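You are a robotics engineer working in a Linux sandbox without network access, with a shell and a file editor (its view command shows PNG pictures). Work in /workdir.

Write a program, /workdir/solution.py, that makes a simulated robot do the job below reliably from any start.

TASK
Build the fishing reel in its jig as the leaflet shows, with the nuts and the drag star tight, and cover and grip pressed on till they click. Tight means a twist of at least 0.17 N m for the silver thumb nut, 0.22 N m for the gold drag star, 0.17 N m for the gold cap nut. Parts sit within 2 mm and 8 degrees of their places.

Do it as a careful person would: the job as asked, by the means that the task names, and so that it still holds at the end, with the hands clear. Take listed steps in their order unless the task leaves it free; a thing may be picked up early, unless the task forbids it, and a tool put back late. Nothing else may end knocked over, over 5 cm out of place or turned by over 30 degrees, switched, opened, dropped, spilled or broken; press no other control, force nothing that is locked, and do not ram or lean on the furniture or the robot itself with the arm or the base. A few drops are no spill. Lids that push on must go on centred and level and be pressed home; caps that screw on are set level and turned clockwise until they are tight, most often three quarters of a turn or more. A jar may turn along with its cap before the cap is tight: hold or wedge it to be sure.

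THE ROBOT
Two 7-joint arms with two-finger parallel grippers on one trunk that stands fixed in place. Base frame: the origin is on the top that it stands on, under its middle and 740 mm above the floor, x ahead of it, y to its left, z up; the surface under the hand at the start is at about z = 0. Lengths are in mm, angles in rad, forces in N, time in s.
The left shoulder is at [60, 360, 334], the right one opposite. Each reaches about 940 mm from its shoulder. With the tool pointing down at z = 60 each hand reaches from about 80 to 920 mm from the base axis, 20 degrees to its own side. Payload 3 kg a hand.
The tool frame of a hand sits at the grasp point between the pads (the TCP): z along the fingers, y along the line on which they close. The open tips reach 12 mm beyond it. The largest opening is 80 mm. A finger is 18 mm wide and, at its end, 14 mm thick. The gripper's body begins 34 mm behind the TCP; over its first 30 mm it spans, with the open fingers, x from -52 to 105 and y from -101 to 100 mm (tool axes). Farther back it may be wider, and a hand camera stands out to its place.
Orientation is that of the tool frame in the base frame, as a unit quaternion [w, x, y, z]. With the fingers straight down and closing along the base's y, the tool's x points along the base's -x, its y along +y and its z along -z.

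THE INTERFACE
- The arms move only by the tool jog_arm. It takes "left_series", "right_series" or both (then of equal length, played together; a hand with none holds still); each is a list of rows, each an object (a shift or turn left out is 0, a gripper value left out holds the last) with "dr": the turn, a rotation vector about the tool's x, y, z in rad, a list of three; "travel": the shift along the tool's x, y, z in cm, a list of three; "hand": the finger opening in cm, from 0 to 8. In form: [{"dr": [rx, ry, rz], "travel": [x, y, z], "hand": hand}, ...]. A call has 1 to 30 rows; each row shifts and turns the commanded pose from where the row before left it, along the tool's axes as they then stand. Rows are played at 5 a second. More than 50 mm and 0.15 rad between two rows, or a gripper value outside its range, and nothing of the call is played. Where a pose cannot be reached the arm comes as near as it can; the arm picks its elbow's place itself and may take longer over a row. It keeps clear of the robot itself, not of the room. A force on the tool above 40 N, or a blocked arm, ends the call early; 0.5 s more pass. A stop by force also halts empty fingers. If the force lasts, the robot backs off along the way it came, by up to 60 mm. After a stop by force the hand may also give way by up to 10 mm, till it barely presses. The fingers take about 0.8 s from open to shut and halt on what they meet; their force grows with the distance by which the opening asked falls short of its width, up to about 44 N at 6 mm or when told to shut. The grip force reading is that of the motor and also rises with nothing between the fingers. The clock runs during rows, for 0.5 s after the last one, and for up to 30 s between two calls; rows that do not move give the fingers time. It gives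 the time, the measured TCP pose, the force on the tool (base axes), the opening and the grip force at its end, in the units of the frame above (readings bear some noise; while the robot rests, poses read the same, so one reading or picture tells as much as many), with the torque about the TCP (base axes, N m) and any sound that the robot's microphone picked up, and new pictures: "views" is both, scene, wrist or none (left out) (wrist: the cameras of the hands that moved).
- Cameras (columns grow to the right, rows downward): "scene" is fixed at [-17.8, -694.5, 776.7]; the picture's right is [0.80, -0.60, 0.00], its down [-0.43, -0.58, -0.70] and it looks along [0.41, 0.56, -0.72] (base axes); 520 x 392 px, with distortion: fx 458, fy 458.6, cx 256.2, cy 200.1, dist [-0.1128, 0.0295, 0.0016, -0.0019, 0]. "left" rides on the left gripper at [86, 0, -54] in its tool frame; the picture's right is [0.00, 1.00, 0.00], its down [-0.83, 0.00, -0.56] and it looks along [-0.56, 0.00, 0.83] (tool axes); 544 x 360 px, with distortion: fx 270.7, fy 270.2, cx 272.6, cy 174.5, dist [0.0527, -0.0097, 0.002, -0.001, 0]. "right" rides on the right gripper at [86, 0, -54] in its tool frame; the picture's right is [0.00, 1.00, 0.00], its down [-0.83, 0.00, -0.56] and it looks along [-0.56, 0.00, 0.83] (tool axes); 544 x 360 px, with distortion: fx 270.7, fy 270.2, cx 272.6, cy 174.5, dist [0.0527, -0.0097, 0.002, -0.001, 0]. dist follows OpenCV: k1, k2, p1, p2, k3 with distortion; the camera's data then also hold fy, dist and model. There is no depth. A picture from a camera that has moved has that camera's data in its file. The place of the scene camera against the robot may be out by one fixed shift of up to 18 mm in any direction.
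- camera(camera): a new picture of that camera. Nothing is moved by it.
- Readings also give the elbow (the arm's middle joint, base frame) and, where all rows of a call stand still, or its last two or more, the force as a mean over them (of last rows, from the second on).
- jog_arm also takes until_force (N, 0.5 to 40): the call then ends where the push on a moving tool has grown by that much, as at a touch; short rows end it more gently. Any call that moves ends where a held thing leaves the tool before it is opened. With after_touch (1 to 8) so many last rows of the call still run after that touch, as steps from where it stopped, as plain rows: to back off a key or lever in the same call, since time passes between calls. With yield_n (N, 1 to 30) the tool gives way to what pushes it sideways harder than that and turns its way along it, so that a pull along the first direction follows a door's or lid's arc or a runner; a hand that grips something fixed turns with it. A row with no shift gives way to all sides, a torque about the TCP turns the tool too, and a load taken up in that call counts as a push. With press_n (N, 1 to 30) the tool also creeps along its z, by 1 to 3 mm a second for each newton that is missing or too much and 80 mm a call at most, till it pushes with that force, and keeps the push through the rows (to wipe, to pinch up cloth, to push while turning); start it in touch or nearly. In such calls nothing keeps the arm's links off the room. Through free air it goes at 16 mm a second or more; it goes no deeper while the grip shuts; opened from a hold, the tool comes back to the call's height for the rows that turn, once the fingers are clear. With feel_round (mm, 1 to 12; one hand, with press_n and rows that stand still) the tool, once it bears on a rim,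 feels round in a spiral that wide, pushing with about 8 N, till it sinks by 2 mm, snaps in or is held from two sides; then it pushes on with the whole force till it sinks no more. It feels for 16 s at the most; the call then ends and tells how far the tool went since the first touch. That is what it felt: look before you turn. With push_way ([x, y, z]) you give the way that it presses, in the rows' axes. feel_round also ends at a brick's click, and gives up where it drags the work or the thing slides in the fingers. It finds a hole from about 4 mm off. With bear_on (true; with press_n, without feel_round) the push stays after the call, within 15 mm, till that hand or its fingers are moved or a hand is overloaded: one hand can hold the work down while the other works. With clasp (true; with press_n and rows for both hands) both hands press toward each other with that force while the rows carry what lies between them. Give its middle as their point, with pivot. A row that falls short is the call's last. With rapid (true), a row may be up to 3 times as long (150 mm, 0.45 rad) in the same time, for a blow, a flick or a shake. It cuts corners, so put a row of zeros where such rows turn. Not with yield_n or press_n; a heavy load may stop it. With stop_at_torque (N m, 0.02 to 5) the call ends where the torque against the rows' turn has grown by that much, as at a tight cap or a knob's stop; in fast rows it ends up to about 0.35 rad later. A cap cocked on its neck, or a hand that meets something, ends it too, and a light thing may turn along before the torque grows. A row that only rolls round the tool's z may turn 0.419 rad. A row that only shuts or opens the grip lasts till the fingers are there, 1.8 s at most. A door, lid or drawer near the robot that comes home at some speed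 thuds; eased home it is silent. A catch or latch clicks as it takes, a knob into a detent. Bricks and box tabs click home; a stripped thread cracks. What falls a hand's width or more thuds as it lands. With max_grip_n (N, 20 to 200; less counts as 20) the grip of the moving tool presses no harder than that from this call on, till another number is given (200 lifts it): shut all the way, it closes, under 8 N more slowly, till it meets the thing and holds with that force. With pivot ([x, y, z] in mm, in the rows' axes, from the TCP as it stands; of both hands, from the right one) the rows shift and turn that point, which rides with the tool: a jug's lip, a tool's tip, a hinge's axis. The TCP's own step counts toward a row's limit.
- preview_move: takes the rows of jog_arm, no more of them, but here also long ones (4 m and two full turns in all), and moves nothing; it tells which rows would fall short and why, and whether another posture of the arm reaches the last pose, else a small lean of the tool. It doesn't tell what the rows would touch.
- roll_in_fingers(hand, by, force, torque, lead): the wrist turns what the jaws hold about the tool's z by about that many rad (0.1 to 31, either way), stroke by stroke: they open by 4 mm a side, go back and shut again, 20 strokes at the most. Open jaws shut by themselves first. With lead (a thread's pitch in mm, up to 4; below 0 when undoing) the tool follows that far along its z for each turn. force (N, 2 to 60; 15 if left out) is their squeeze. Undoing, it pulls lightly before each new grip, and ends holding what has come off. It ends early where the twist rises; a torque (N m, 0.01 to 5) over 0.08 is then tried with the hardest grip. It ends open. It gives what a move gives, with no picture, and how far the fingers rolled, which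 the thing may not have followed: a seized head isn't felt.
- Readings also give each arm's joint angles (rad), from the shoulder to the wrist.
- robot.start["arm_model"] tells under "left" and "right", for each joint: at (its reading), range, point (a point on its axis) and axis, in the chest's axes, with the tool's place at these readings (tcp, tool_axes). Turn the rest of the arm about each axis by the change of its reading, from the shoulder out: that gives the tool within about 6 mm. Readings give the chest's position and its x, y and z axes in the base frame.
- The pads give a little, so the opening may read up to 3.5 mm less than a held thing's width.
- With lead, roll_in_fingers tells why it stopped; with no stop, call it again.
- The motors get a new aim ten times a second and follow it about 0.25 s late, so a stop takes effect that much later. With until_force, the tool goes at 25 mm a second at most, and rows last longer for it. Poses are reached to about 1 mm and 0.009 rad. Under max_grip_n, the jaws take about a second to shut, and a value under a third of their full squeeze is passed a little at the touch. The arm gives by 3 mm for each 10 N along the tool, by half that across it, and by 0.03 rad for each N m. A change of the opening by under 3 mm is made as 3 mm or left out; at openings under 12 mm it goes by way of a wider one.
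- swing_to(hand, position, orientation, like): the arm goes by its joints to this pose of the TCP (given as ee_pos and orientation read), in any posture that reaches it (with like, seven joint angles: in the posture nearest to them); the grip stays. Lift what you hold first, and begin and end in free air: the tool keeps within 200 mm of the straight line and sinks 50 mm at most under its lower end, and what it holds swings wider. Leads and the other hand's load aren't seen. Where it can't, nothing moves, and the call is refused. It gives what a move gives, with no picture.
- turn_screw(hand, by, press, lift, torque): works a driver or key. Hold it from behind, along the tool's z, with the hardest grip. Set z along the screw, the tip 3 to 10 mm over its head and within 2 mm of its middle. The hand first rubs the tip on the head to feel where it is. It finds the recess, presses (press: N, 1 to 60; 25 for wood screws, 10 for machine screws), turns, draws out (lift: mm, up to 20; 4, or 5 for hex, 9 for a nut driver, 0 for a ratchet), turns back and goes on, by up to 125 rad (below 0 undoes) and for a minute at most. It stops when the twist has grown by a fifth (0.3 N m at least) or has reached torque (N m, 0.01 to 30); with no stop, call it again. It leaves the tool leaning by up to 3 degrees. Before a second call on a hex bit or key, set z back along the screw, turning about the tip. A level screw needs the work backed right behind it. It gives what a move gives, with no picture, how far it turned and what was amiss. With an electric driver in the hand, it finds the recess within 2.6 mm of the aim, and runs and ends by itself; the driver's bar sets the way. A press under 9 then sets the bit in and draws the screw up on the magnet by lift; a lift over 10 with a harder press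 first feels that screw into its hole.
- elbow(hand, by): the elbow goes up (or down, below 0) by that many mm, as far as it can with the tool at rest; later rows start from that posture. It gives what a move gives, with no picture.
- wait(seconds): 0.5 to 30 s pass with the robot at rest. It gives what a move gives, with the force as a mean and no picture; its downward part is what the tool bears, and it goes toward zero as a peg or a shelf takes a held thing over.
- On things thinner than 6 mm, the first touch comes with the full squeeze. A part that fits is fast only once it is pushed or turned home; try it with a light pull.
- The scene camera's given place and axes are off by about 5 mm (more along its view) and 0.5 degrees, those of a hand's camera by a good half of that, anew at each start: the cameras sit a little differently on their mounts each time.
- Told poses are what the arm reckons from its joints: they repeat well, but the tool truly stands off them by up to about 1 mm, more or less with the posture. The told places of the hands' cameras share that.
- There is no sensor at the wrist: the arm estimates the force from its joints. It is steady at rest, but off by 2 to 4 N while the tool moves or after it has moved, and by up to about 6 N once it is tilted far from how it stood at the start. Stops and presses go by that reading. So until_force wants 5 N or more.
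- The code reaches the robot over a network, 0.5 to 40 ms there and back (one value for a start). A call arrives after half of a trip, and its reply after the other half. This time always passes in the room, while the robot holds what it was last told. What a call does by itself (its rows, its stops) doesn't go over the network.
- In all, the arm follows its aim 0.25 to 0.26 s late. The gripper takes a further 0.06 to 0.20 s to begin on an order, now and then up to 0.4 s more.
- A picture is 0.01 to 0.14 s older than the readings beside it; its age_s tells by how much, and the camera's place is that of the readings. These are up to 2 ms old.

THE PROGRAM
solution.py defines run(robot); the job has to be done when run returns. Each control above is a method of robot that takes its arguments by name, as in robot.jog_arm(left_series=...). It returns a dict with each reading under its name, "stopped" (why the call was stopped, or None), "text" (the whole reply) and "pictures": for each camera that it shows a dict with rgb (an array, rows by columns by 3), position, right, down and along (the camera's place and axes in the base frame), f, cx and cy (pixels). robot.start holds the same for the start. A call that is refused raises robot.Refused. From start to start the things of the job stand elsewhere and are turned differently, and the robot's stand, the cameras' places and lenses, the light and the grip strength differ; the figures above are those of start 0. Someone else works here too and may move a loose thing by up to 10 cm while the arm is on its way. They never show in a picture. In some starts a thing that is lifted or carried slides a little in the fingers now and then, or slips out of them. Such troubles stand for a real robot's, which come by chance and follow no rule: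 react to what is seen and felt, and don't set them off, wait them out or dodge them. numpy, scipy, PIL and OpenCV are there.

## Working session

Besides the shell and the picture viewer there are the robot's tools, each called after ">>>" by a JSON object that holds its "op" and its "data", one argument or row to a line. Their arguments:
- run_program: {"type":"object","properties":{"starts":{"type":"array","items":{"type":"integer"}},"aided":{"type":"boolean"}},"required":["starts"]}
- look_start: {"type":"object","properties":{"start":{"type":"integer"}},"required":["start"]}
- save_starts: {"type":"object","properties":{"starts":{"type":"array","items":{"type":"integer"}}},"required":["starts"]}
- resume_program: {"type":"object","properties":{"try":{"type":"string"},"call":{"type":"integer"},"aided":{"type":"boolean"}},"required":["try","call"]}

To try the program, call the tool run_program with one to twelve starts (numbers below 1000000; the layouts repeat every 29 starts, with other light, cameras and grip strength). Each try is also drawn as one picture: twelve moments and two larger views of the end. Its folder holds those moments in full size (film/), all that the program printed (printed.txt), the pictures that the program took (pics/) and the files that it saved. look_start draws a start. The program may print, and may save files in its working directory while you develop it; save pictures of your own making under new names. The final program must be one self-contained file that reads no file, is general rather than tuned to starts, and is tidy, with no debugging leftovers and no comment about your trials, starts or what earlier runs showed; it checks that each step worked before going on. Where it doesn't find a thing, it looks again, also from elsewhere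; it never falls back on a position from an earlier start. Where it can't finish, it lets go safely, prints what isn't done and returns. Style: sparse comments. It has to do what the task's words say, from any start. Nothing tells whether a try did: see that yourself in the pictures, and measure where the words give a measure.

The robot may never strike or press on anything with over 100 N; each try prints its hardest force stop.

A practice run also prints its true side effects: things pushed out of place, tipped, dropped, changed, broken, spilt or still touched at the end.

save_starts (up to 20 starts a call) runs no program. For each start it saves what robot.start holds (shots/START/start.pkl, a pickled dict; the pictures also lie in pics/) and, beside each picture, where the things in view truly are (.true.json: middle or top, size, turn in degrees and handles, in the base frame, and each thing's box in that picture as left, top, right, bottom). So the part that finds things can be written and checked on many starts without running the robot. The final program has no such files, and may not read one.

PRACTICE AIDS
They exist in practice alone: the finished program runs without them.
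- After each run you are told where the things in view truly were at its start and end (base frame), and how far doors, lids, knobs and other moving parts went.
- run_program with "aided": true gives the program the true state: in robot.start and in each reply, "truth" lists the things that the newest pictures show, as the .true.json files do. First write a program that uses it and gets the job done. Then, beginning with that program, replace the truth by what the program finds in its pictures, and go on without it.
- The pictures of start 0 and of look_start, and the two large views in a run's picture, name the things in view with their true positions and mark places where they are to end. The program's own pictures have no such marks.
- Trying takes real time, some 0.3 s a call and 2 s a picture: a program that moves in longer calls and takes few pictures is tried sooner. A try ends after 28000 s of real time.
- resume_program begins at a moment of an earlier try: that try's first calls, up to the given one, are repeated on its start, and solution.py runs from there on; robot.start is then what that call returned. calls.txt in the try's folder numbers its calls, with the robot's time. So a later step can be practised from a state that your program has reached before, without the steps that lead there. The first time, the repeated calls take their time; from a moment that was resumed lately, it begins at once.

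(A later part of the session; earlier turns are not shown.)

```bash
cd /workdir/runs; awk '/STEP 15/,0' 027_start9/log.txt | cut -c1-200 | head -90
```

```text
[1056] == STEP 15 star t 1504.40 real 2687.22 cpu 195.85 MB 444
[1061] plan star (427.85 -231.82 15.95) 0.00 <0.2 -0.2 0.0 y-41.0 t0> True 0.64 right drop 0.00 hold (7.00 0.00 14.50) lean 0.00 cpu 0.61
[1069]   pick shift (0.20 -0.29 0.06) tilt 0.00 <-0.2 -2.4 -0.0 y-41.0 t0> q (0.73 1.81) (0.35 0.30 0.29 0.25)
[1072]   gap 51.00 52 20.80 (0.00 -0.05 0.16) (-0.90 1.60 -0.90)
[1073]    held (-0.24 0.04 -0.25) px 1.10 (0.59 0.52 0.48 0.22) true <1.5 -1.9 0.0 y-41.0 t0>
[1079]    held (-0.23 -0.01 -0.25) px 1.05 (0.59 0.18 0.18 0.19) true -
[1079]   host frame (0.34 -0.10 -0.53) (-0.02 -0.00 0.87) (0.34 0.29 0.33 0.27 0.28) yaw -2.79 <-0.7 -0.1 0.7 y-93.0 t0>
[1081]    held (-0.19 0.08 -0.13) px 0.73 (0.64 0.25 0.25 0.23) true -
[1082]    lower 7.76 (-1.70 3.10 0.70) True 
[1083]   inserted (-0.13 0.22 7.66) drop 0.00 inside 11.50
[1083]   screw (-72.00 144.00) 7.50 (1.12 0.05 0.01 2.52 -0.00 0.58 -0.74)
[1088]    stroke -72.00 216.19 False 0.60 51.00 20.50 (-2.50 3.10 1.20) -0.09 6.40 (((257.00 52.00 150.00) 179.00 0))
[1092]    stroke -71.81 216.00 False 1.20 50.70 21.20 (-0.70 0.70 0.90) -0.09 5.50 
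[1097]    stroke -71.81 216.11 False 1.80 50.70 21.00 (-3.70 4.10 1.10) -0.09 5.10 
[1101]    stroke -71.71 215.89 False 2.40 50.70 20.40 (-1.00 2.30 -2.40) 0.03 3.70 
[1106]    stroke -71.81 216.00 False 3.00 50.70 21.00 (-1.30 4.50 2.90) -0.05 4.10 
[1110]    stroke -71.81 216.11 False 3.60 50.70 21.10 (-2.40 1.80 1.00) -0.06 3.00 
[1115]    stroke -71.71 215.75 False 4.20 51.00 17.30 (-2.70 0.40 1.40) -0.02 1.90 
[1119]    stroke -71.96 216.11 False 4.80 50.70 20.80 (-2.10 -0.10 2.50) -0.02 1.40 
[1124]    stroke -71.85 141.97 False 5.19 50.70 20.30 (-0.60 0.70 0.10) -0.06 1.60 
[1129]    stroke -73.88 72.12 False 5.40 50.70 24.30 (0.80 0.20 -1.90) -0.15 0.30 ()
[1135]    stroke -73.76 72.00 False 5.60 50.70 24.10 (0.00 3.60 1.90) -0.03 0.80 ()
[1140]    stroke -73.76 72.16 False 5.80 50.70 24.10 (0.20 1.60 -1.60) -0.06 -0.70 ()
[1145]    stroke -73.60 72.16 False 6.00 50.70 24.50 (-0.90 -1.80 2.60) -0.01 -0.90 ()
[1150]    stroke -73.44 19.29 True 6.05 50.70 24.20 (-0.60 0.00 1.00) -0.16 -1.70 ()
[1155]    stroke -54.15 41.87 True 6.17 34.60 22.30 (-7.30 1.40 -0.60) -0.37 0.10 ()
[1158] TROUBLE the star is not held as it should be
[1167]   host frame (0.31 -0.19 0.45) (-0.01 -0.01 0.69) (0.35 0.30 0.33 0.28 0.29) yaw -2.10 <0.0 -0.9 0.3 y-91.0 t0>
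[1167]   check (0.26 4.14 6.12 7.67) (0.66 0.45 0.34 0.29) 0 (-0.19 -0.34 0.26) true -
[1172]   gap 51.00 52 21.20 (-0.28 -0.48 -0.34) (-0.70 0.70 -2.40)
[1173]    held (-0.26 -0.11 -0.15) px 0.95 (0.51 0.39 0.26 0.17) true -
[1174]    lower 0.26 (-0.90 0.50 -2.10) False 
[1174]   inserted (0.28 -0.37 0.26) drop 0.00 inside 11.50
[1174]   screw (-96.00 120.00) 0.60 (0.96 0.07 0.15 2.52 -0.03 0.55 -0.35)
[1179]    stroke -72.00 44.24 True 0.12 34.60 24.60 (-2.20 2.00 -1.20) -0.09 0.70 ()
[1182] TROUBLE the star is not held as it should be
[1191]   host frame (0.08 -0.28 0.05) (-0.03 0.00 0.48) (0.31 0.28 0.30 0.26 0.26) yaw -1.63 <-0.1 -0.7 0.2 y-91.0 t0>
[1191]   check (0.06 4.32 5.78 7.50) (0.56 0.49 0.41 0.32) 0 (-0.29 -0.41 0.06) true -
[1196]   gap 51.00 52 20.50 (0.12 -0.02 -0.14) (-2.20 1.60 -0.10)
[1197]    held (-0.28 0.06 0.11) px 0.49 (0.51 0.40 0.18 0.20) true -
[1198]    lower 0.06 (-2.10 1.50 -0.10) False 
[1198]   inserted (-0.24 -0.41 0.06) drop 0.00 inside 11.50
[1198]   screw (-96.00 120.00) 0.20 (0.96 0.07 0.16 2.52 -0.03 0.55 -0.35)
[1203]    stroke -72.00 3.76 True 0.01 50.70 24.80 (-3.30 1.50 -0.90) -0.24 0.00 ()
[1208]    stroke -68.24 6.76 True 0.03 50.40 22.90 (1.30 -1.20 -0.10) -0.17 -0.20 ()
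[1213]    stroke -61.48 31.29 True 0.12 34.60 25.70 (-2.90 1.70 0.10) -0.14 -0.20 ()
[1216] TROUBLE the star is not held as it should be
[1225]   host frame (-0.31 0.23 -0.09) (-0.01 0.00 0.08) (0.30 0.29 0.26 0.24 0.24) yaw -1.55 <0.3 -0.9 0.3 y-92.0 t0>
[1225]   check (0.32 3.79 6.08 7.66) (0.69 0.47 0.32 0.33) 0 (-0.28 0.03 0.32) true -
[1230]   gap 51.00 52 21.30 (0.16 -0.47 0.32) (-1.20 1.90 -2.30)
[1231]    held (-0.31 0.01 -0.20) px 1.10 (0.48 0.45 0.40 0.16) true -
[1232]    lower 0.32 (-1.10 1.80 -2.10) False 
[1232]   inserted (0.20 -0.03 0.32) drop 0.00 inside 11.50
[1232]   screw (-104.00 112.00) 0.00 (0.96 0.07 0.16 2.52 -0.02 0.55 -0.30)
[1237]    stroke -72.00 48.08 True 0.13 34.60 25.90 (-3.50 2.60 -1.90) -0.07 0.00 ()
[1240] TROUBLE the star is not held as it should be
[1249]   host frame (-0.37 -0.05 0.39) (-0.01 -0.01 -0.11) (0.32 0.28 0.29 0.26 0.26) yaw -1.65 <-0.4 -0.8 -0.1 y-91.0 t0>
[1249]   check (0.38 4.14 5.90 7.65) (0.66 0.47 0.37 0.29) 0 (-0.26 -0.57 0.38) true -
[1254]   gap 51.00 52 20.90 (-0.12 0.08 0.18) (0.10 2.50 -0.10)
[1255]    held (-0.45 -0.07 0.07) px 0.79 (0.49 0.42 0.24 0.18) true -
[1256]    lower 0.38 (0.20 2.40 -0.10) False 
[1256]   inserted (-0.31 -0.57 0.38) drop 0.00 inside 11.50
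[1256]   screw (-104.00 112.00) 0.20 (0.96 0.07 0.16 2.52 -0.03 0.55 -0.25)
[1261]    stroke -72.00 3.44 True 0.01 50.70 23.10 (-1.10 -0.80 -1.50) -0.21 0.00 ()
[1266]    stroke -68.56 37.12 True 0.11 34.60 23.50 (-2.60 2.70 -0.30) -0.13 0.00 ()
[1269] TROUBLE the star is not held as it should be
[1278]   host frame (0.08 -0.09 -0.02) (-0.01 -0.00 0.38) (0.32 0.27 0.31 0.26 0.26) yaw -1.27 <-0.5 -0.8 -0.1 y-90.0 t0>
[1278]   check (0.35 4.18 5.81 7.70) (0.63 0.46 0.36 0.28) 0 (-0.19 -0.51 0.35) true -
[1283]   gap 51.00 52 20.80 (0.19 -0.12 -0.05) (0.00 0.30 -0.30)
[1284]    held (0.38 -0.02 -0.52) px 0.61 (0.48 0.42 0.34 0.18) true <0.4 -0.1 0.2 y13.0 t0>
[1285]    lower 0.35 (0.00 0.40 -0.10) False 
[1285]   inserted (-0.15 -0.65 0.35) drop 0.00 inside 11.50
[1285]   screw (-144.00 72.00) 0.40 (0.90 0.07 0.21 2.53 -0.03 0.55 0.89)
[1290]    stroke -144.00 2.96 True 0.01 50.70 24.40 (-1.10 0.60 -2.90) -0.22 0.60 ()
[1295]    stroke -141.04 1.17 True 0.01 50.70 24.00 (-2.90 1.90 -0.80) -0.27 0.30 ()
[1300]    stroke -139.88 4.39 True 0.02 50.70 24.10 (-3.60 -2.00 -1.20) -0.25 -0.40 ()
[1302]    last 47.60 -0.15 ()
[1308]   host frame (0.02 0.43 -0.22) (-0.00 -0.00 -1.14) (0.30 0.27 0.24 0.22 0.22) yaw -2.42 <0.5 -0.2 0.1 y-93.0 t0>
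[1308]   check (0.34 3.87 6.41 7.63) (0.68 0.47 0.33 0.33) 0 (-0.11 0.01 0.34) true -
[1309] == STEP 16 crank t 1840.00 real 3980.12 cpu 205.80 MB 444
[1322] TROUBLE the crank cannot be taken hold of
[1344]   found crank (682.78 589.78 21.60) 167.18 175.33 <-239.8 -984.8 -12.6 y134.0 t90>
[1344] TROUBLE the crank was not where it had been seen
[1357]   found crank (454.12 636.24 41.07) 166.51 387.36 <-11.1 -1031.2 -32.1 y134.0 t90>
[1357] TROUBLE the crank was not where it had been seen
[1374]   found crank (218.51 639.65 17.77) 177.02 389.07 <224.5 -1034.6 -8.8 y134.0 t90>
[1374] TROUBLE the crank was not where it had been seen
[1396]   found crank (66.97 635.76 25.00) 169.46 537.32 <376.0 -1030.8 -16.0 y134.0 t90>
[1396] TROUBLE the crank was not where it had been seen
[1416]   found crank (81.63 640.32 26.05) 168.00 360.89 <361.4 -1035.3 -17.0 y134.0 t90>
```

```bash
cd /workdir/runs; awk '/STEP 6/,/STEP 7/' 027_start9/log.txt | cut -c1-200 | head -70; ls 026_start2; grep -n -i "cap" 026_start2/printed.txt | head -20
```

```text
[370] == STEP 6 nut t 629.10 real 867.44 cpu 130.05 MB 444
[375] plan nut (395.62 283.99 17.05) 0.00 <0.4 0.0 -0.0 y-157.0 t0> True 1.45 right drop 0.00 hold (0.00 0.00 16.50) lean 0.00 cpu 0.39
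[387]   pick shift (0.65 -0.11 0.19) tilt 0.00 <-0.3 0.1 -0.2 y-157.0 t0> q (0.66 2.00) (0.27 0.35 0.35 0.40)
[390]   gap 23.90 25 16.90 (0.03 0.19 -0.07) (-1.30 2.50 1.20)
[391]    held (-0.31 -0.09 -0.56) px 1.87 (0.69 0.65 0.56 0.12) true <-0.3 -0.3 0.2 y-157.0 t0>
[397]    held (0.02 0.03 0.15) px 0.46 (0.50 0.07 0.06 0.03) true <-0.3 -0.0 0.4 y145.0 t0>
[397]   host frame (0.26 -0.41 -0.36) (-0.01 -0.04 0.31) (0.24 0.16 0.22 0.15 0.15) yaw 0.44 <-0.5 -0.2 0.2 y-90.0 t0>
[399]    held (0.07 0.04 0.05) px 0.44 (0.55 0.09 0.10 0.09) true <-0.4 -0.1 -0.3 y146.0 t0>
[400]    lower 6.13 (0.40 2.30 -0.10) True 
[401]   inserted (0.44 0.35 6.03) drop 0.00 inside 7.80
[401]   screw (0.00 88.00) 6.10 (1.15 0.22 -0.02 2.41 0.01 0.52 -0.98)
[406]    stroke 0.00 87.92 False 0.24 23.90 20.70 (0.40 2.30 0.70) -0.13 5.80 (((270.00 91.00 114.00) 60.00 0))
[411]    stroke 0.00 88.03 False 0.49 23.90 20.70 (-1.00 1.80 -1.20) -0.28 6.10 (((270.00 92.00 114.00) -28.00 0))
[416]    stroke 0.00 88.03 False 0.73 23.90 21.30 (-3.00 1.60 -1.10) -0.13 5.80 (((270.00 92.00 114.00) -116.00 0))
[420]    stroke 0.00 88.28 False 0.98 24.20 16.80 (0.90 1.80 0.10) -0.17 6.10 
[424]    stroke 0.00 88.03 False 1.22 24.20 16.30 (-1.10 2.60 -0.50) -0.02 5.80 
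[428]    stroke 0.00 88.17 False 1.47 24.20 21.80 (-0.30 2.60 -1.80) 0.11 5.70 
[432]    stroke 0.00 87.92 False 1.71 24.20 21.60 (-1.70 2.60 -1.60) 0.00 5.90 
[436]    stroke 0.00 88.28 False 1.96 24.20 20.90 (-0.70 1.10 -1.20) -0.02 5.90 
[440]    stroke 0.00 87.81 False 2.20 24.20 20.80 (0.40 2.10 0.00) -0.08 6.00 
[444]    stroke 0.00 87.92 False 2.45 24.40 16.60 (-0.60 2.70 -0.80) -0.17 6.20 
[448]    stroke 0.00 88.28 False 2.69 24.20 21.20 (-1.40 2.40 -1.40) -0.06 6.20 
[452]    stroke 0.00 88.17 False 2.94 24.20 21.00 (0.50 1.40 -1.20) 0.03 5.70 
[456]    stroke 0.00 88.03 False 3.18 24.20 21.00 (0.10 1.40 -0.30) -0.11 5.40 
[460]    stroke 0.00 87.92 False 3.42 24.20 20.90 (-2.40 1.20 -0.50) -0.10 5.70 
[464]    stroke 0.00 88.39 False 3.67 23.90 20.70 (1.90 2.60 -1.30) -0.04 6.00 
[468]    stroke 0.00 87.81 False 3.91 23.90 20.40 (-0.40 2.50 -2.00) -0.10 5.60 
[472]    stroke 0.00 88.03 False 4.16 23.70 20.90 (1.10 1.70 -1.00) -0.11 5.70 
[476]    stroke 0.00 88.17 False 4.40 23.70 21.70 (-2.60 2.20 -2.80) 0.01 6.00 
[480]    stroke 0.00 88.39 False 4.65 23.40 20.30 (-1.70 3.30 -2.30) -0.03 5.60 
[484]    stroke 0.00 87.92 False 4.89 23.40 20.50 (-0.40 2.50 -1.20) -0.06 5.90 
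[488]    stroke 0.00 88.28 False 5.14 23.70 20.50 (-1.20 1.60 -0.30) 0.03 5.70 
[492]    stroke 0.00 56.27 False 5.29 23.70 21.00 (0.40 0.50 -0.10) -0.05 6.00 
[497]    stroke 0.00 72.02 False 5.49 23.40 43.10 (0.20 2.30 -4.10) -0.03 5.60 (((270.00 91.00 109.00) -29.00 0))
[502]    stroke 0.00 71.77 False 5.69 23.40 42.60 (-1.60 2.80 0.40) -0.03 5.80 (((270.00 92.00 109.00) -101.00 0))
[507]    stroke 0.00 72.17 False 5.89 23.40 43.20 (-2.20 2.30 -2.30) -0.12 6.80 (((270.00 92.00 109.00) -173.00 0))
[512]    stroke 0.00 46.70 True 6.02 22.90 43.30 (-2.20 1.60 -1.20) -0.14 7.30 (((270.00 92.00 109.00) 141.00 0))
[517]    stroke 0.00 3.88 True 6.03 23.70 42.80 (-3.30 -0.30 1.10) -0.08 0.20 (((270.00 92.00 109.00) 136.00 0))
[522]    stroke 0.00 9.09 True 6.06 23.70 43.00 (-1.70 -1.00 -0.20) -0.23 0.00 (((271.00 91.00 109.00) 126.00 0))
[527]    stroke 0.00 11.06 True 6.09 23.70 43.00 (-3.00 1.70 -1.10) -0.16 -0.10 (((271.00 92.00 109.00) 125.00 0))
[529]    last 23.90 0.27 (((272.00 93.00 109.00) 121.00 0))
[537]   host frame (-0.24 0.11 -0.05) (-0.01 0.01 -3.15) (0.24 0.24 0.19 0.21 0.17) yaw -2.71 <-1.2 0.6 0.2 y-93.0 t0>
[537]   check (0.25 4.26 6.02 9.08) (0.81 0.34 0.22 0.26) 0 (-0.06 0.51 0.25) true <-0.2 0.3 0.1 y121.0 t0>
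[538] == STEP 7 nut t 834.10 real 1421.64 cpu 134.37 MB 444
calls.txt
film
film.png
log.txt
pics
printed.txt
shots_14_228.pkl
shots_15_243.pkl
shots_16_289.pkl
shots_17_300.pkl
shots_18_350.pkl
solution.py
state_1577.pkl
state_1622.pkl
state_1626.pkl
state_1649.pkl
state_1680.pkl
state_1682.pkl
state_1869.pkl
state_1895.pkl
state_1898.pkl
state_1905.pkl
state_1964.pkl
state_1966.pkl
state_2138.pkl
state_2165.pkl
state_2167.pkl
state_2193.pkl
trace.txt
```

```bash
cd /workdir/runs; cut -c1-220 026_start2/log.txt | tail -120; cat 026_start2/printed.txt | cut -c1-200 | tail -20
```

```text
   stroke 0.00 72.35 False 0.80 23.30 (1.10 -2.90 -0.30) 6.50 (((260.00 1.00 171.00) 39.00 0))
    back (-0.17 -0.24 -0.10) (-0.11 0.00 -0.08) (1.07 -0.14 -0.01 2.68 -0.00 0.59 1.04) 2856.30
    end (-0.27 -0.34 0.25) (1.15 -0.14 -0.09 2.68 -0.01 0.59 -0.20) (-0.21 0.33 0.28) 
   stroke 0.00 72.10 False 1.00 23.70 (0.80 -0.40 0.10) 6.20 (((260.00 1.00 171.00) -33.00 0))
    back (0.03 -0.14 -0.20) (-0.11 0.34 -0.08) (1.01 -0.13 0.05 2.68 0.02 0.60 1.03) 2863.80
    end (-0.47 -0.54 0.15) (1.08 -0.13 -0.02 2.68 -0.00 0.59 -0.21) (-0.05 0.14 0.08) 
   stroke 0.00 71.85 False 1.20 23.70 (1.50 -2.10 0.30) 5.90 (((259.00 1.00 170.00) -105.00 0))
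    back (-0.07 -0.14 -0.30) (0.00 0.11 0.04) (1.04 -0.13 0.02 2.68 0.01 0.59 1.04) 2871.20
    end (-0.57 -0.04 0.15) (1.12 -0.13 -0.06 2.68 -0.01 0.59 -0.21) (0.11 0.55 0.17) 
   stroke 0.00 72.26 False 1.40 23.70 (5.30 -5.00 1.70) 5.70 (((259.00 1.00 170.00) -177.00 0))
    back (-0.07 -0.14 0.10) (-0.00 -0.23 -0.08) (0.98 -0.13 0.08 2.68 0.01 0.59 1.03) 2878.20
    end (-0.57 -0.64 0.45) (1.16 -0.13 -0.09 2.68 -0.02 0.59 -0.20) (0.21 0.33 0.14) 
   stroke 0.00 72.10 False 1.60 23.70 (1.80 -4.20 2.40) 5.80 (((259.00 1.00 170.00) 111.00 0))
    back (0.23 0.16 0.20) (0.11 -0.00 0.04) (1.02 -0.13 0.04 2.68 0.01 0.60 1.04) 2885.40
    end (-0.47 -0.44 0.55) (1.19 -0.14 -0.13 2.68 -0.03 0.59 -0.19) (0.00 0.45 0.00) 
   stroke 0.00 72.01 False 1.80 23.30 (2.40 -3.10 1.50) 5.70 (((259.00 1.00 170.00) 39.00 0))
    back (-0.17 0.06 0.00) (-0.12 -0.11 -0.19) (1.05 -0.13 0.01 2.68 0.00 0.59 1.04) 2893.30
    end (-0.67 -0.24 0.25) (1.13 -0.13 -0.07 2.68 -0.01 0.59 -0.20) (0.05 0.25 0.22) 
   stroke 0.00 71.94 False 2.00 23.70 (2.40 -2.90 0.60) 5.20 (((259.00 1.00 170.00) -33.00 0))
    back (0.13 0.16 0.10) (0.11 -0.23 -0.08) (1.08 -0.13 -0.02 2.68 -0.01 0.59 1.05) 2901.10
    end (-0.67 -0.74 0.35) (1.16 -0.13 -0.09 2.68 -0.03 0.59 -0.19) (-0.13 0.30 0.17) 
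   stroke 0.00 72.10 False 2.20 23.70 (1.80 0.00 1.90) 5.10 (((260.00 1.00 169.00) -105.00 0))
    back (-0.37 0.36 -0.30) (-0.12 -0.23 -0.08) (1.02 -0.13 0.04 2.69 0.01 0.59 1.04) 2908.00
    end (-0.57 -0.44 -0.05) (1.09 -0.13 -0.03 2.68 -0.01 0.59 -0.21) (-0.12 0.46 0.21) 
   stroke 0.00 72.10 False 2.40 23.70 (3.00 0.80 -0.30) 4.50 (((260.00 1.00 169.00) -177.00 0))
    back (-0.07 -0.04 0.30) (0.00 0.23 0.04) (1.05 -0.13 0.01 2.68 0.01 0.59 1.04) 2917.00
    end (-0.57 -0.34 0.56) (1.12 -0.13 -0.06 2.68 -0.02 0.59 -0.20) (0.09 0.54 0.13) 
   stroke 0.00 72.10 False 2.60 23.70 (4.30 -2.00 1.20) 4.90 (((260.00 1.00 169.00) 110.00 0))
    back (0.13 -0.24 -0.30) (0.23 -0.00 0.15) (0.99 -0.13 0.07 2.68 0.02 0.59 1.03) 2923.80
    end (-0.37 -0.64 0.26) (1.07 -0.13 -0.00 2.68 -0.00 0.59 -0.21) (-0.11 0.42 0.14) 
   stroke 0.00 72.10 False 2.80 23.30 (3.00 -0.50 2.10) 4.40 (((260.00 1.00 169.00) 38.00 0))
    back (0.13 0.26 -0.30) (0.23 -0.23 -0.08) (1.02 -0.13 0.04 2.68 0.00 0.59 1.04) 2931.10
    end (-0.57 -0.34 0.16) (1.19 -0.13 -0.13 2.68 -0.03 0.58 -0.19) (-0.08 0.18 0.12) 
   stroke 0.00 72.10 False 3.00 23.70 (2.20 -2.30 -1.10) 4.10 (((260.00 1.00 169.00) -34.00 0))
    back (0.33 0.16 0.00) (-0.11 0.00 -0.08) (1.05 -0.13 0.01 2.68 0.01 0.59 1.04) 2938.50
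    end (-0.57 -0.24 0.36) (1.12 -0.13 -0.06 2.68 -0.01 0.59 -0.21) (0.00 0.52 0.22) 
   stroke 0.00 72.10 False 3.20 23.70 (2.90 -2.90 0.90) 4.10 (((260.00 1.00 169.00) -107.00 0))
    back (-0.17 -0.24 -0.10) (-0.00 -0.23 0.15) (1.08 -0.13 -0.02 2.68 -0.01 0.59 1.06) 2947.10
    end (-0.67 -0.04 0.16) (1.15 -0.13 -0.09 2.68 -0.02 0.58 -0.20) (-0.21 0.49 0.11) 
   stroke 0.00 72.35 False 3.41 23.70 (3.30 -1.60 -0.50) 3.70 (((259.00 1.00 168.00) -179.00 0))
    back (-0.07 -0.24 -0.69) (0.00 0.11 0.04) (1.02 -0.13 0.04 2.68 0.01 0.59 1.03) 2955.20
    end (-0.57 -0.64 -0.24) (1.09 -0.13 -0.03 2.68 -0.01 0.59 -0.21) (-0.07 0.41 0.17) 
   stroke 0.00 72.35 False 3.61 24.10 (3.40 -1.60 2.00) 3.10 (((259.00 1.00 168.00) 109.00 0))
    back (0.03 -0.14 -0.09) (0.11 -0.23 0.27) (1.06 -0.13 -0.00 2.68 -0.01 0.59 1.06) 2962.40
    end (-0.57 -0.34 0.36) (1.14 -0.13 -0.07 2.68 -0.02 0.58 -0.20) (-0.05 0.60 0.12) 
   stroke 0.00 72.26 False 3.81 23.30 (4.70 -2.60 2.10) 3.50 (((260.00 1.00 168.00) 37.00 0))
    back (0.13 -0.14 -0.19) (-0.12 -0.11 0.27) (1.00 -0.13 0.06 2.68 0.01 0.58 1.04) 2969.50
    end (-0.37 -0.34 0.06) (1.08 -0.13 -0.01 2.68 0.00 0.58 -0.22) (-0.08 0.35 0.19) 
   stroke 0.00 72.35 False 4.01 23.70 (2.30 -1.50 1.90) 3.00 (((260.00 1.00 168.00) -35.00 0))
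    back (-0.27 -0.44 -0.39) (-0.11 0.23 0.15) (1.05 -0.13 0.01 2.68 0.01 0.58 1.04) 2976.60
    end (-0.17 -0.14 -0.24) (1.12 -0.13 -0.06 2.68 -0.01 0.58 -0.21) (-0.34 0.31 0.29) 
   stroke 0.00 72.26 False 4.21 23.70 (0.00 0.60 0.60) 2.50 (((260.00 1.00 168.00) -108.00 0))
    back (-0.17 0.06 0.11) (-0.00 -0.11 0.04) (0.99 -0.13 0.08 2.68 0.02 0.59 1.03) 2983.80
    end (-0.67 -0.14 0.46) (1.06 -0.13 0.01 2.68 0.00 0.58 -0.21) (-0.15 0.38 0.16) 
   stroke 0.00 71.85 False 4.41 23.30 (2.20 -2.70 0.00) 3.00 (((260.00 1.00 167.00) -180.00 0))
    back (0.03 -0.14 0.01) (0.00 0.11 0.15) (1.02 -0.13 0.04 2.68 0.01 0.59 1.04) 2992.20
    end (-0.57 -0.64 0.36) (1.19 -0.13 -0.13 2.68 -0.03 0.58 -0.19) (-0.12 0.35 0.13) 
   stroke 0.00 72.26 False 4.61 23.70 (3.10 -2.70 1.10) 2.70 (((260.00 1.00 167.00) 108.00 0))
    back (0.03 -0.04 -0.09) (0.11 -0.12 0.15) (1.06 -0.13 0.01 2.68 -0.00 0.58 1.05) 2998.90
    end (-0.47 -0.44 0.36) (1.13 -0.13 -0.07 2.68 -0.02 0.58 -0.20) (-0.33 0.42 0.18) 
   stroke 0.00 72.26 False 4.81 23.30 (4.10 -1.40 1.20) 2.50 (((260.00 1.00 167.00) 36.00 0))
    back (0.23 0.06 -0.29) (0.00 0.11 0.04) (1.00 -0.12 0.07 2.68 0.02 0.58 1.03) 3005.60
    end (-0.17 -0.54 -0.14) (1.15 -0.12 -0.09 2.68 -0.02 0.58 -0.20) (-0.22 0.42 0.08) 
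   stroke 0.00 72.10 False 5.01 23.70 (2.90 -2.30 0.60) 1.80 (((260.00 1.00 167.00) -37.00 0))
    back (-0.17 0.06 0.01) (0.11 -0.23 0.04) (1.02 -0.13 0.04 2.68 0.00 0.58 1.04) 3012.30
    end (-0.57 -0.24 0.26) (1.09 -0.13 -0.03 2.69 -0.01 0.58 -0.20) (-0.10 0.23 0.18) 
   stroke 0.00 71.94 False 5.21 23.70 (2.60 -2.20 2.90) 2.00 (((260.00 1.00 167.00) -109.00 0))
    back (-0.07 0.26 -0.29) (-0.12 -0.23 0.04) (1.05 -0.12 0.01 2.69 0.00 0.58 1.04) 3020.70
    end (-0.57 -0.24 0.16) (1.12 -0.12 -0.05 2.69 -0.01 0.58 -0.20) (0.23 0.12 0.04) 
   stroke 0.00 72.10 False 5.41 23.30 (0.80 -5.10 0.60) 1.70 (((260.00 1.00 166.00) 179.00 0))
    back (0.13 0.06 -0.29) (-0.11 0.00 0.04) (0.99 -0.12 0.07 2.68 0.02 0.58 1.03) 3027.40
    end (-0.37 -0.44 -0.04) (1.06 -0.12 0.01 2.68 0.00 0.58 -0.21) (-0.03 0.51 -0.03) 
   stroke 0.00 71.94 False 5.61 24.10 (3.90 -1.50 0.00) 1.30 (((260.00 1.00 166.00) 107.00 0))
    back (0.13 0.06 -0.49) (0.11 -0.23 0.04) (1.03 -0.12 0.04 2.68 0.00 0.58 1.04) 3034.30
    end (-0.57 -0.44 -0.34) (1.09 -0.12 -0.03 2.68 -0.01 0.58 -0.21) (0.19 0.24 -0.01) 
   stroke 0.00 72.10 False 5.81 23.70 (3.30 -1.30 -1.40) 0.80 (((260.00 1.00 166.00) 34.00 0))
    back (0.03 0.06 -0.49) (0.12 0.23 0.27) (0.97 -0.12 0.10 2.68 0.02 0.58 1.03) 3042.80
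    end (-0.27 0.06 -0.14) (1.13 -0.12 -0.07 2.68 -0.02 0.58 -0.19) (-0.16 0.33 0.19) 
   stroke 0.00 71.69 False 6.01 23.70 (2.40 4.00 2.10) 0.80 (((260.00 1.00 166.00) -38.00 0))
    back (-0.37 0.06 -0.49) (0.34 -0.12 0.38) (1.00 -0.12 0.07 2.68 0.01 0.58 1.05) 3050.20
    end (0.63 -0.04 -0.24) (1.01 -0.12 0.06 2.68 0.01 0.58 0.86) (-0.05 0.29 -0.09) 
   stroke 0.00 9.71 True 6.04 23.70 (2.30 -1.30 0.00) 0.50 (((260.00 1.00 166.00) -42.00 0))
    back (-0.17 -0.34 -0.06) (0.00 0.00 0.15) (0.99 -0.12 0.07 2.68 0.02 0.58 1.03) 3054.20
    end (-0.17 -0.34 0.89) (1.10 -0.12 -0.04 2.68 -0.01 0.58 0.85) (-0.05 0.48 -0.08) 
   stroke 0.00 11.45 True 6.07 23.30 (4.10 0.40 1.20) 1.60 (((260.00 1.00 166.00) -42.00 0))
    back (-0.07 -0.24 0.37) (-0.00 -0.11 0.27) (1.08 -0.12 -0.02 2.68 -0.01 0.58 1.05) 3058.40
    end (-0.07 -0.34 0.72) (1.08 -0.12 -0.01 2.68 -0.00 0.58 0.98) (0.04 0.37 -0.26) 
   stroke 0.00 3.75 True 6.08 23.70 (3.10 -2.60 0.90) 1.40 (((260.00 0.00 166.00) -39.00 0))
  check (0.05 -0.63 0.72) (-0.96 0.68 0.16) (0.72 2.00) 0.42 best 1 (((-25.02 -0.61 165.87) (25.00 25.00 14.00)))
== call 2138 step 18 t 3069.30 real 3294.85
plan grip (360.59 -334.76 25.93) 0.00 True 1.06 left drop 0.00 hold (0.00 0.00 20.50) lean 0.00 cpu 1.65
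pick grip shift (-0.90 0.20 0.05) tilt 0.00 q (0.57 2.00) (0.34 0.20 0.28 0.34)
  gap 27.00 26.80 19.50 (0.35 0.13 -0.11) (3.40 1.10 1.90) None
  in hand (((0.21 0.19 -0.95) -2.81) ((0.71 0.20 -1.15) -3.58)) (0.55 0.54) gap 27.00
  in hand (((-0.43 0.10 0.32) -0.23) ((-1.28 0.04 0.52) 3.34)) (0.69 0.83) gap 27.00
   px 1.60
  host crank (-0.18 0.06 0.46) (0.00 -0.00 -1.24) (0.39 0.26)
  in hand (((-0.55 0.03 0.17) -0.50) ((-1.52 0.01 0.44) 3.28)) (0.70 0.86) gap 27.00
   px 1.70
== call 2165 entry 18 t 3102.10 real 3336.34
   lower 1.69 (3.10 -0.30 7.70)  
  inserted (0.36 -0.63 1.69) drop 0.00 (((322.00 -2.00 176.00) -100.00 0))
== call 2167 in 18 t 3106.30 real 3360.26
   press (0.13 -0.42 2.30) (2.80 0.20 4.10)  None
   press (-0.27 -0.62 2.20) (4.10 0.30 6.20)  None
   press (0.03 -0.92 2.10) (2.40 0.90 8.50)  None
   press (0.33 -0.82 2.10) (1.80 0.10 10.70)  None
   press (0.33 -0.82 2.00) (0.90 0.50 13.20)  None
   press (0.23 -0.82 2.00) (2.50 1.00 15.00)  None
   press (0.33 -0.92 1.90) (0.00 1.70 17.70)  None
   press (0.23 -0.92 1.90) (1.60 2.30 19.80)  None
   press (0.23 -0.52 0.90) (-0.90 3.90 20.40) {'heard': 'snap'} None
   press (0.23 -0.52 0.80) (-1.40 3.70 22.40)  None
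   press (0.13 -0.52 0.80) (0.50 4.40 24.50)  None
   press (0.33 -0.72 0.80) (-1.80 5.00 26.80)  None
   press (0.23 -0.62 0.80) (-0.50 6.30 28.90)  None
   press (0.43 -1.02 0.80) (-1.40 6.50 30.90)  None
   press (0.53 -0.92 0.90) (-1.40 7.30 33.10)  None
  check (0.69 -0.71 0.77) (0.51 -0.10 0.14) (0.60 2.00) 0.42 best 2 (((36.98 -3.61 174.87) (28.00 28.00 32.00)))
== call 2193 step 19 t 3133.00 real 3483.40
```

```bash
cat /tmp/t51.py; cd /workdir/dev; sed -n 1,77p geo.py; sed -n 55,80p shape.py
```

```text
# host fit: old vs assembly on recorded pairs
import sys; sys.argv=['x']
exec(open('/workdir/dev/show.py').read())
np.set_printoptions(precision=2)
import time
def fit(room,host,views,part,loads,new):
    body=[host] if host.kind=='crank' or not new else [t for t in room.built if t is not part and t.kind not in('star','crank')]
    for v,l in zip(views,loads): v.screen(l+[t for t in room.built if t not in body and t.middle[2]>host.pose[2,3]])
    P=host.pose; spread,reaches=(1,1,.5,.001,.001,.03),((3,2,1.5,1.5) if not new else (4,3,3,2,2,2,1.5,1.5,1.5))
    if host.kind=='tail plate':
        jig=refine(room.jig.shape,room.jig.pose,views,(1,1,.5,.001,.001,.003),reaches,.08); D=jig@inv(room.jig.pose)
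    else: D=np.eye(4)
    sh=Assembly(body,P) if new else host.shape; P=D@P
    turns=np.array([0,-3,3,-6,6]); fits=[refine(sh,P@spin(deg(a)),views,spread,reaches,.08) for a in turns]
    marks=np.array([sharpness(sh,f,views) for f in fits])-.3*np.abs([yaw_of(f@inv(P)) for f in fits])
    return fits[marks.argmax()],marks,np.degrees([yaw_of(f) for f in fits])
for k in map(int,os.environ['K'].split()):
    run=f'027_start{k}'; states=sorted(glob.glob(f'/workdir/runs/{run}/state_*.pkl'))
    for f in states:
        call=int(f[-8:-4]); room,arms,st=state(run,call); step=STEPS[st['step']]
        S=[s for g in glob.glob(f'/workdir/runs/{run}/shots_{st["step"]:02d}_*.pkl') for s in pickle.load(open(g,'rb')) if any(t=='host' for t,_ in s['notes'])][:4]
        host=next(t for t in room.built if t.kind==step.host)
        # make the built things consistent with the host
        for t,sp in zip(room.built[1:],STEPS):
            if t is not host:
                h=room.built[0] if False else host
                at=apply(host.pose,np.array([*sp.at,0])); t.pose=pose([*at[:2],sp.seat+host.pose[2,3]-(91.7 if host.kind=='frame' else 0)])@spin(yaw_of(host.pose))
        if host.kind=='frame': room.built[0].pose=shifted(host.pose,-Z*91.7)
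        for i in range(0,len(S)-1,2):
            V=[view_of(s) for s in S[i:i+2]]; loads=[[Thing(s['load'][0],s['tool']@s['load'][1])] if s['load'] else [] for s in S[i:i+2]]
            part=None
            if not S[i]['load']:
                at=apply(host.pose,np.array([*step.at,0])); part=Thing(step.kind,pose([*at[:2],step.seat])@spin(yaw_of(host.pose))); room.built.append(part)
            t0=time.time(); a,ma,ya=fit(room,host,V,part,loads,False); t1=time.time(); b,mb,yb=fit(room,host,V,part,loads,True)
            print(k,step.kind[:6],'chk' if part else 'mnt','old',a[:3,3]-host.pose[:3,3],round(np.degrees(yaw_of(a)),1),'new',b[:3,3]-host.pose[:3,3],round(np.degrees(yaw_of(b)),1),mb,yb.round(1),round(time.time()-t1,1))
            if part: room.built.pop()
from collections import namedtuple
from contextlib import suppress
from functools import cache, cached_property, reduce
from itertools import product

import cv2
import numpy as np
from scipy import ndimage
from scipy.optimize import linear_sum_assignment
from scipy.sparse.csgraph import dijkstra
from scipy.spatial import ConvexHull, cKDTree
from scipy.spatial.transform import Rotation

X, Y, Z = np.eye(3)
DOWN = np.diag([-1.0, 1.0, -1.0])
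deg = np.radians


def unit(v):
    return v / np.maximum(np.linalg.norm(v, axis=-1, keepdims=True), 1e-9)


def wrap(a, period=2 * np.pi):
    return (a + period / 2) % period - period / 2


def skew(v):
    return np.array([[0, -v[2], v[1]], [v[2], 0, -v[0]], [-v[1], v[0], 0]])


def turn(v):
    return Rotation.from_rotvec(np.array(v, float)).as_matrix()


def rotvec(rot):
    return Rotation.from_matrix(rot).as_rotvec()


def align(a, b):
    """The smallest turn that takes the direction a to b."""
    axis = np.cross(a, b)
    angle = np.arctan2(np.linalg.norm(axis), np.dot(a, b))
    return turn(unit(axis if axis.any() else np.cross(a, [0.6, 0.8, 0.1])) * angle)


def pose(place=(0, 0, 0), rot=np.eye(3)):
    t = np.tile(np.eye(4), (*np.broadcast_shapes(np.shape(place)[:-1], rot.shape[:-2]), 1, 1))
    t[..., :3, :3], t[..., :3, 3] = rot, place
    return t


def spin(angle):
    return pose(rot=turn(np.multiply.outer(angle, Z)))


def inv(t):
    return np.linalg.inv(t)


def apply(t, points):
    return points @ t[:3, :3].T + t[:3, 3]


def shifted(t, by):
    return pose(t[..., :3, 3] + by, t[..., :3, :3])


def tilt_of(t):
    return np.arccos(np.clip(t[..., 2, 2], -1, 1))


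def yaw_of(t):
    return np.arctan2(t[1, 0] - t[0, 1], t[0, 0] + t[1, 1])


def lattice(*axes):
    return np.stack(np.meshgrid(*axes, indexing="ij"), -1).astype(float)
            rows += self.edges_of(outline, sides, normals, profile, -1 if material is None else 1)
        self.keep_open_edges(np.array(rows))
        self.sample_skin()
        self.sketches = {}

    @cached_property
    def rests(self):
        """The directions that point down when the body lies still on a flat top."""
        centre = self.origin + (np.argwhere(self.grid >= 0).mean(0) + 0.5) * self.cell
        normals, levels = self.facets[:, :3], self.facets[:, 3]
        feet = centre - (normals @ centre + levels)[:, None] * normals
        return unit(normals[(feet @ normals.T + levels).max(1) < 0.05])

    def material(self, points):
        index = np.clip(((points - self.origin) / self.cell).astype(int), 0, np.array(self.grid.shape) - 1)
        return self.grid[index[..., 0], index[..., 1], index[..., 2]]

    def edges_of(self, outline, sides, normals, profile, sign):
        """Rows of point, tangent, the two faces' normals, sharpness and length."""
        def spread(length):
            n = max(1, round(length / (3 * self.cell)))
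            return [((i + 0.5) / n, length / n) for i in range(n)]

        rises = np.diff(profile, axis=0)
        slopes = np.vstack([[0, -1], unit(rises[:, ::-1] * [1, -1]), [0, 1]])
        rows, round_one = [], np.ptp(profile[:, 0]) > 0
```

```bash
cd /workdir/dev; cat /tmp/t50.py; grep -h "pick shift" ../runs/027_start*/log.txt | cut -c1-150 | head -70
```

```text
import sys; sys.argv=['x']
exec(open('/workdir/dev/show.py').read())
np.set_printoptions(precision=2)
import collections
def filled(thing,view):
    cells=view.cells(view.project(apply(thing.pose,thing.shape.skin))); free=view.free[cells]
    return (view.evidence[cells][:,2*OTHER+1]*1.0*free).sum()/100/max(free.sum(),1), free.mean()
R=collections.defaultdict(list); rng=np.random.default_rng(0)
for k in (0,5,8,9,11,14):
    S=shots(f'027_start{k}')
    for n,s in S.items():
        for t,th in s['notes']:
            if t not in('pick','moved','inspect'): continue
            kind,p=th[0]; T=Thing(kind,p); v=view_of(s)
            tr=[x for x in s['truth'] or [] if NAMES.get(x['name'])==kind]
            ok=any(np.linalg.norm(x['centre']-T.middle)<5 for x in tr)
            f,sh=filled(T,v)
            if sh<0.5: continue
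            R[kind,t=='inspect',ok or not tr].append((f,quality(T,[v])[0]))
            if t=='moved' or (ok and f<0): print(k,n,t,kind,ok,round(f,2),round(quality(T,[v])[0],2))
            for _ in range(2):
                U=Thing(kind,shifted(p,np.r_[unit(rng.normal(size=2))*(15+2*T.shape.radius),0])); f,sh=filled(U,v)
                if sh>0.7: R[kind,t=='inspect','off'].append((f,quality(U,[v])[0]))
for key in sorted(R,key=str):
    a=np.array(R[key]); 
    if key[2]==True: print(key[:2],len(a),'filled min',a[:,0].min().round(2),'med',np.median(a[:,0]).round(2),'q min',a[:,1].min().round(2),'| off',np.percentile(np.array(R[key[0],key[1],'off'] or [[9,9]])[:,0],[50,75]))
[111]   pick shift (-0.30 -0.35 -0.13) tilt 0.00 <0.4 -0.1 0.1 y-63.0 t0> q (0.77 2.00) (0.26 0.25 0.42 0.28)
[148]   pick shift (0.29 0.10 0.23) tilt 0.00 <-0.0 -0.8 -0.1 y180.0 t0> q (0.78 1.98) (0.36 0.34 0.35 0.37)
[191]   pick shift (-0.58 -1.07 -0.42) tilt 90.00 <0.8 0.8 -0.6 y167.0 t90> q (0.79 1.93) (0.27 0.24 0.26 0.33 0.26)
[252]   pick shift (0.00 0.02 -0.31) tilt 90.00 <0.2 0.1 0.2 y-30.0 t90> q (0.65 1.85) (0.28 0.39 0.31 0.24 0.25)
[290]   pick shift (-0.61 -0.30 0.19) tilt 0.00 <0.8 -0.1 -0.3 y-95.0 t0> q (0.37 2.00) (0.27 0.16 0.31 0.32)
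[321]   pick shift (0.31 -0.28 0.14) tilt 0.00 <-0.1 -0.7 -0.2 y-95.0 t0> q (0.45 2.00) (0.37 0.22 0.38 0.35)
[355]   pick shift (-1.04 -1.04 -0.49) tilt 0.00 <0.0 0.7 1.2 y68.0 t0> q (0.76 1.83) (0.21 0.21 0.18 0.23)
[391]   pick shift (-0.20 0.05 0.07) tilt 0.00 <0.0 0.1 -0.5 y108.0 t0> q (0.75 2.00) (0.35 0.28 0.29 0.40 0.38)
[420]   pick shift (-0.12 0.93 0.11) tilt 0.00 <-0.2 -1.0 -0.2 y29.0 t0> q (0.67 2.00) (0.22 0.27 0.30 0.36)
[586]   pick shift (0.01 -0.50 0.75) tilt 20.00 <0.2 0.0 -1.3 y52.0 t22> q (0.64 2.00) (0.28 0.24 0.19 0.43 0.46)
[613]   pick shift (-0.27 -1.46 0.10) tilt 0.00 <-0.0 0.7 -0.2 y32.0 t0> q (0.79 2.00) (0.21 0.14 0.39 0.32)
[1049]   pick shift (0.54 0.08 -0.02) tilt 0.00 <-0.2 -0.6 -0.0 y83.0 t0> q (0.29 2.00) (0.17 0.24 0.26 0.21)
[1084]   pick shift (-0.60 0.34 0.23) tilt 0.00 <0.8 -0.4 -0.3 y-150.0 t0> q (0.73 2.00) (0.17 0.18 0.15 0.19)
[1123]   pick shift (1.05 -0.60 -0.05) tilt 0.00 <-0.5 0.7 -0.1 y-90.0 t0> q (0.74 2.00) (0.15 0.12 0.45 0.47)
[1159]   pick shift (0.53 0.22 0.31) tilt 0.00 <-1.0 -1.0 0.1 y-90.0 t0> q (0.79 2.00) (0.34 0.41 0.44 0.45)
[119]   pick shift (0.01 0.02 0.33) tilt 0.00 <0.3 -0.0 -0.3 y140.0 t0> q (0.73 2.00) (0.37 0.52 0.47 0.39)
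[167]   pick shift (-0.64 0.26 -0.06) tilt 0.00 <0.8 -0.3 -0.6 y87.0 t0> q (0.75 1.72) (0.25 0.28 0.21 0.22 0.35)
[205]   pick shift (0.37 0.60 0.40) tilt 90.00 <0.2 -0.8 -0.4 y146.0 t90> q (0.60 1.67) (0.21 0.35 0.35 0.24 0.27)
[244]   pick shift (-0.32 -0.27 -0.04) tilt 0.00 <0.0 -0.0 -0.0 y-90.0 t0> q (0.50 2.00) (0.12 0.30 0.28 0.27)
[277]   pick shift (-0.05 -0.32 0.11) tilt 0.00 <0.4 0.5 -0.1 y-90.0 t0> q (0.46 2.00) (0.33 0.36 0.40 0.33)
[501]   pick shift (-0.02 -0.18 0.02) tilt 30.90 <-414.7 530.9 25.9 y-21.0 t0> q (0.43 2.00) (0.04 0.09 0.04 0.04)
[528]   pick shift (-0.19 -0.09 0.12) tilt 34.10 <-413.2 534.7 21.4 y-21.0 t0> q (0.46 2.00) (0.04 0.09 0.05 0.05 0.04)
[575]   pick shift (0.06 0.29 -0.12) tilt 31.94 <-412.0 534.6 18.5 y-21.0 t0> q (0.03 1.27) (0.05 0.09 0.09 0.07)
[213]   pick shift (-0.03 0.34 -0.02) tilt 0.00 <0.3 -0.4 -0.0 y26.0 t0> q (0.81 2.00) (0.37 0.32 0.36 0.33)
[249]   pick shift (0.05 -0.11 -0.05) tilt 0.00 <0.2 -0.0 0.1 y139.0 t0> q (0.69 1.73) (0.32 0.32 0.30 0.27)
[290]   pick shift (0.19 0.13 0.46) tilt 7.57 <-0.1 -0.1 -0.2 y133.0 t8> q (0.71 1.69) (0.39 0.28 0.29 0.31 0.30)
[330]   pick shift (0.75 -0.16 0.13) tilt 90.00 <-0.1 0.1 -0.1 y95.0 t90> q (0.60 1.95) (0.25 0.33 0.32 0.26 0.33)
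[368]   pick shift (0.08 -0.22 0.23) tilt 0.00 <1.1 0.6 -0.3 y-92.0 t0> q (0.46 2.00) (0.25 0.42 0.30 0.30)
[401]   pick shift (0.52 0.05 -0.12) tilt 0.00 <-0.1 0.8 0.1 y-92.0 t0> q (0.47 2.00) (0.18 0.36 0.39 0.44)
[437]   pick shift (-0.03 0.43 -0.28) tilt 0.00 <0.5 0.1 1.1 y-92.0 t0> q (0.75 1.79) (0.37 0.31 0.32 0.30)
[479]   pick shift (-0.11 0.17 -0.20) tilt 19.37 <0.8 0.2 -0.2 y-39.0 t22> q (0.86 2.00) (0.45 0.33 0.39 0.56 0.60)
[510]   pick shift (0.02 0.24 0.26) tilt 0.00 <1.0 -0.4 -0.3 y173.0 t0> q (0.67 2.00) (0.42 0.51 0.40 0.31)
[836]   pick shift (-0.25 0.50 0.10) tilt 0.00 <0.2 -0.1 -0.2 y92.0 t0> q (0.78 2.00) (0.36 0.27 0.47 0.45)
[1318]   pick shift (0.46 0.39 0.05) tilt 0.00 <-0.1 -0.3 -0.1 y-148.0 t0> q (0.37 2.00) (0.22 0.26 0.28 0.26)
[1356]   pick shift (-0.44 -0.26 0.10) tilt 0.00 <-0.3 -0.6 -0.2 y129.0 t0> q (0.54 2.00) (0.26 0.21 0.28 0.18)
[1381]   pick shift (-0.61 0.07 0.11) tilt 0.00 <0.1 -0.6 -0.2 y129.0 t0> q (0.59 2.00) (0.24 0.22 0.26 0.23)
[1406]   pick shift (-0.47 -0.01 0.13) tilt 0.00 <0.3 -1.1 -0.2 y129.0 t0> q (0.59 2.00) (0.18 0.26 0.25 0.25)
[1431]   pick shift (0.54 0.77 0.06) tilt 0.00 <1.1 -0.1 -0.1 y129.0 t0> q (0.56 2.00) (0.21 0.19 0.27 0.22)
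[1457]   pick shift (-0.12 0.42 0.12) tilt 0.00 <0.6 -0.9 -0.2 y129.0 t0> q (0.65 2.00) (0.18 0.26 0.29 0.25)
[1482]   pick shift (0.28 0.15 0.10) tilt 0.00 <0.4 -0.4 -0.2 y129.0 t0> q (0.53 2.00) (0.19 0.25 0.29 0.17)
[1508]   pick shift (-0.94 0.36 0.12) tilt 0.00 <-0.0 -0.9 -0.2 y129.0 t0> q (0.69 2.00) (0.21 0.22 0.26 0.26)
[1533]   pick shift (0.25 0.29 0.06) tilt 0.00 <0.9 -0.2 -0.1 y129.0 t0> q (0.63 2.00) (0.26 0.26 0.27 0.20)
[1558]   pick shift (0.45 0.10 0.11) tilt 0.00 <0.4 -0.6 -0.2 y129.0 t0> q (0.61 2.00) (0.20 0.17 0.28 0.17)
[1584]   pick shift (-0.83 0.53 0.15) tilt 0.00 <0.7 -0.4 -0.2 y129.0 t0> q (0.70 2.00) (0.22 0.17 0.29 0.22)
[1609]   pick shift (0.14 0.14 0.11) tilt 0.00 <0.5 -0.7 -0.2 y129.0 t0> q (0.57 2.00) (0.21 0.26 0.28 0.26)
[1634]   pick shift (0.29 0.41 0.15) tilt 0.00 <0.3 -0.6 -0.2 y129.0 t0> q (0.53 2.00) (0.20 0.23 0.28 0.28)
[1659]   pick shift (-0.58 -0.21 0.09) tilt 0.00 <0.3 -0.9 -0.1 y129.0 t0> q (0.56 2.00) (0.18 0.26 0.26 0.25)
[1685]   pick shift (0.25 0.49 0.21) tilt 0.00 <0.2 -0.9 -0.3 y129.0 t0> q (0.71 2.00) (0.28 0.26 0.27 0.22)
[1710]   pick shift (-0.82 0.35 0.12) tilt 0.00 <0.3 -0.7 -0.2 y129.0 t0> q (0.60 2.00) (0.25 0.21 0.27 0.21)
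[1735]   pick shift (-0.22 0.79 0.12) tilt 0.00 <0.6 -0.5 -0.2 y129.0 t0> q (0.64 2.00) (0.19 0.28 0.27 0.28)
[1760]   pick shift (0.06 0.03 0.05) tilt 0.00 <0.8 -0.2 -0.1 y129.0 t0> q (0.61 2.00) (0.30 0.25 0.27 0.26)
[1785]   pick shift (-0.72 0.20 0.08) tilt 0.00 <0.3 -0.8 -0.2 y129.0 t0> q (0.52 2.00) (0.28 0.22 0.26 0.28)
[110]   pick shift (0.21 -0.47 0.24) tilt 0.00 <0.4 0.3 -0.3 y30.0 t0> q (0.75 2.00) (0.40 0.37 0.29 0.35)
[150]   pick shift (0.88 -0.59 0.12) tilt 0.00 <-0.0 0.5 0.0 y97.0 t0> q (0.78 1.81) (0.24 0.24 0.29 0.32)
[192]   pick shift (0.17 -0.20 0.45) tilt 90.00 <-0.2 0.1 -0.4 y117.0 t90> q (0.85 1.77) (0.44 0.47 0.25 0.44 0.45)
[228]   pick shift (0.58 0.16 0.01) tilt 90.00 <-0.9 0.2 0.0 y90.0 t90> q (0.56 1.99) (0.31 0.32 0.36 0.29 0.33)
[266]   pick shift (0.01 -0.05 0.11) tilt 0.00 <0.6 -0.1 -0.1 y-90.0 t0> q (0.48 2.00) (0.36 0.39 0.43 0.39)
[290]   pick shift (0.21 0.32 0.14) tilt 0.00 <0.6 -0.4 -0.2 y-90.0 t0> q (0.49 2.00) (0.44 0.37 0.42 0.38)
[330]   pick shift (0.14 0.24 0.07) tilt 0.00 <0.5 -0.8 -0.1 y-84.0 t0> q (0.50 2.00) (0.38 0.27 0.37 0.36)
[112]   pick shift (-0.08 -0.18 0.38) tilt 90.69 <-0.3 -0.5 0.6 y-87.0 t90> q (0.69 1.52) (0.40 0.31 0.38 0.27 0.39)
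[140]   pick shift (-0.17 0.13 0.19) tilt 89.86 <-0.4 0.2 -0.1 y-116.0 t90> q (0.60 2.00) (0.30 0.31 0.46 0.34 0.31)
[168]   pick shift (0.13 0.09 0.15) tilt 90.02 <-0.5 -0.1 0.0 y-116.0 t90> q (0.61 2.00) (0.34 0.36 0.36 0.46 0.31)
[196]   pick shift (-0.05 -0.14 0.16) tilt 88.50 <0.1 0.1 0.1 y-117.0 t90> q (0.61 2.00) (0.35 0.37 0.33 0.44 0.29)
[224]   pick shift (-0.34 -0.03 0.01) tilt 87.82 <0.6 0.2 0.3 y-116.0 t90> q (0.65 2.00) (0.33 0.37 0.32 0.40 0.32)
[252]   pick shift (-0.29 0.29 -0.05) tilt 88.02 <0.5 0.1 0.3 y-116.0 t90> q (0.62 2.00) (0.33 0.34 0.33 0.41 0.35)
[281]   pick shift (-0.28 0.19 0.22) tilt 86.59 <0.2 -0.5 0.3 y-116.0 t90> q (0.68 2.00) (0.36 0.34 0.34 0.34 0.29)
[311]   pick shift (-0.24 0.20 -0.44) tilt 91.94 <-0.1 0.1 0.2 y-86.0 t90> q (0.61 2.00) (0.33 0.34 0.25 0.41 0.33)
[338]   pick shift (0.00 -0.10 -0.04) tilt 89.38 <0.6 0.1 0.5 y-86.0 t90> q (0.61 2.00) (0.36 0.37 0.33 0.31 0.30)
[367]   pick shift (-0.39 0.01 -0.17) tilt 91.21 <-0.3 0.1 0.5 y-86.0 t90> q (0.63 2.00) (0.33 0.34 0.29 0.40 0.30)
[392]   pick shift (-0.14 -0.24 0.16) tilt 88.98 <0.6 -0.4 0.1 y-85.0 t90> q (0.63 2.00) (0.27 0.34 0.32 0.30 0.25)
```

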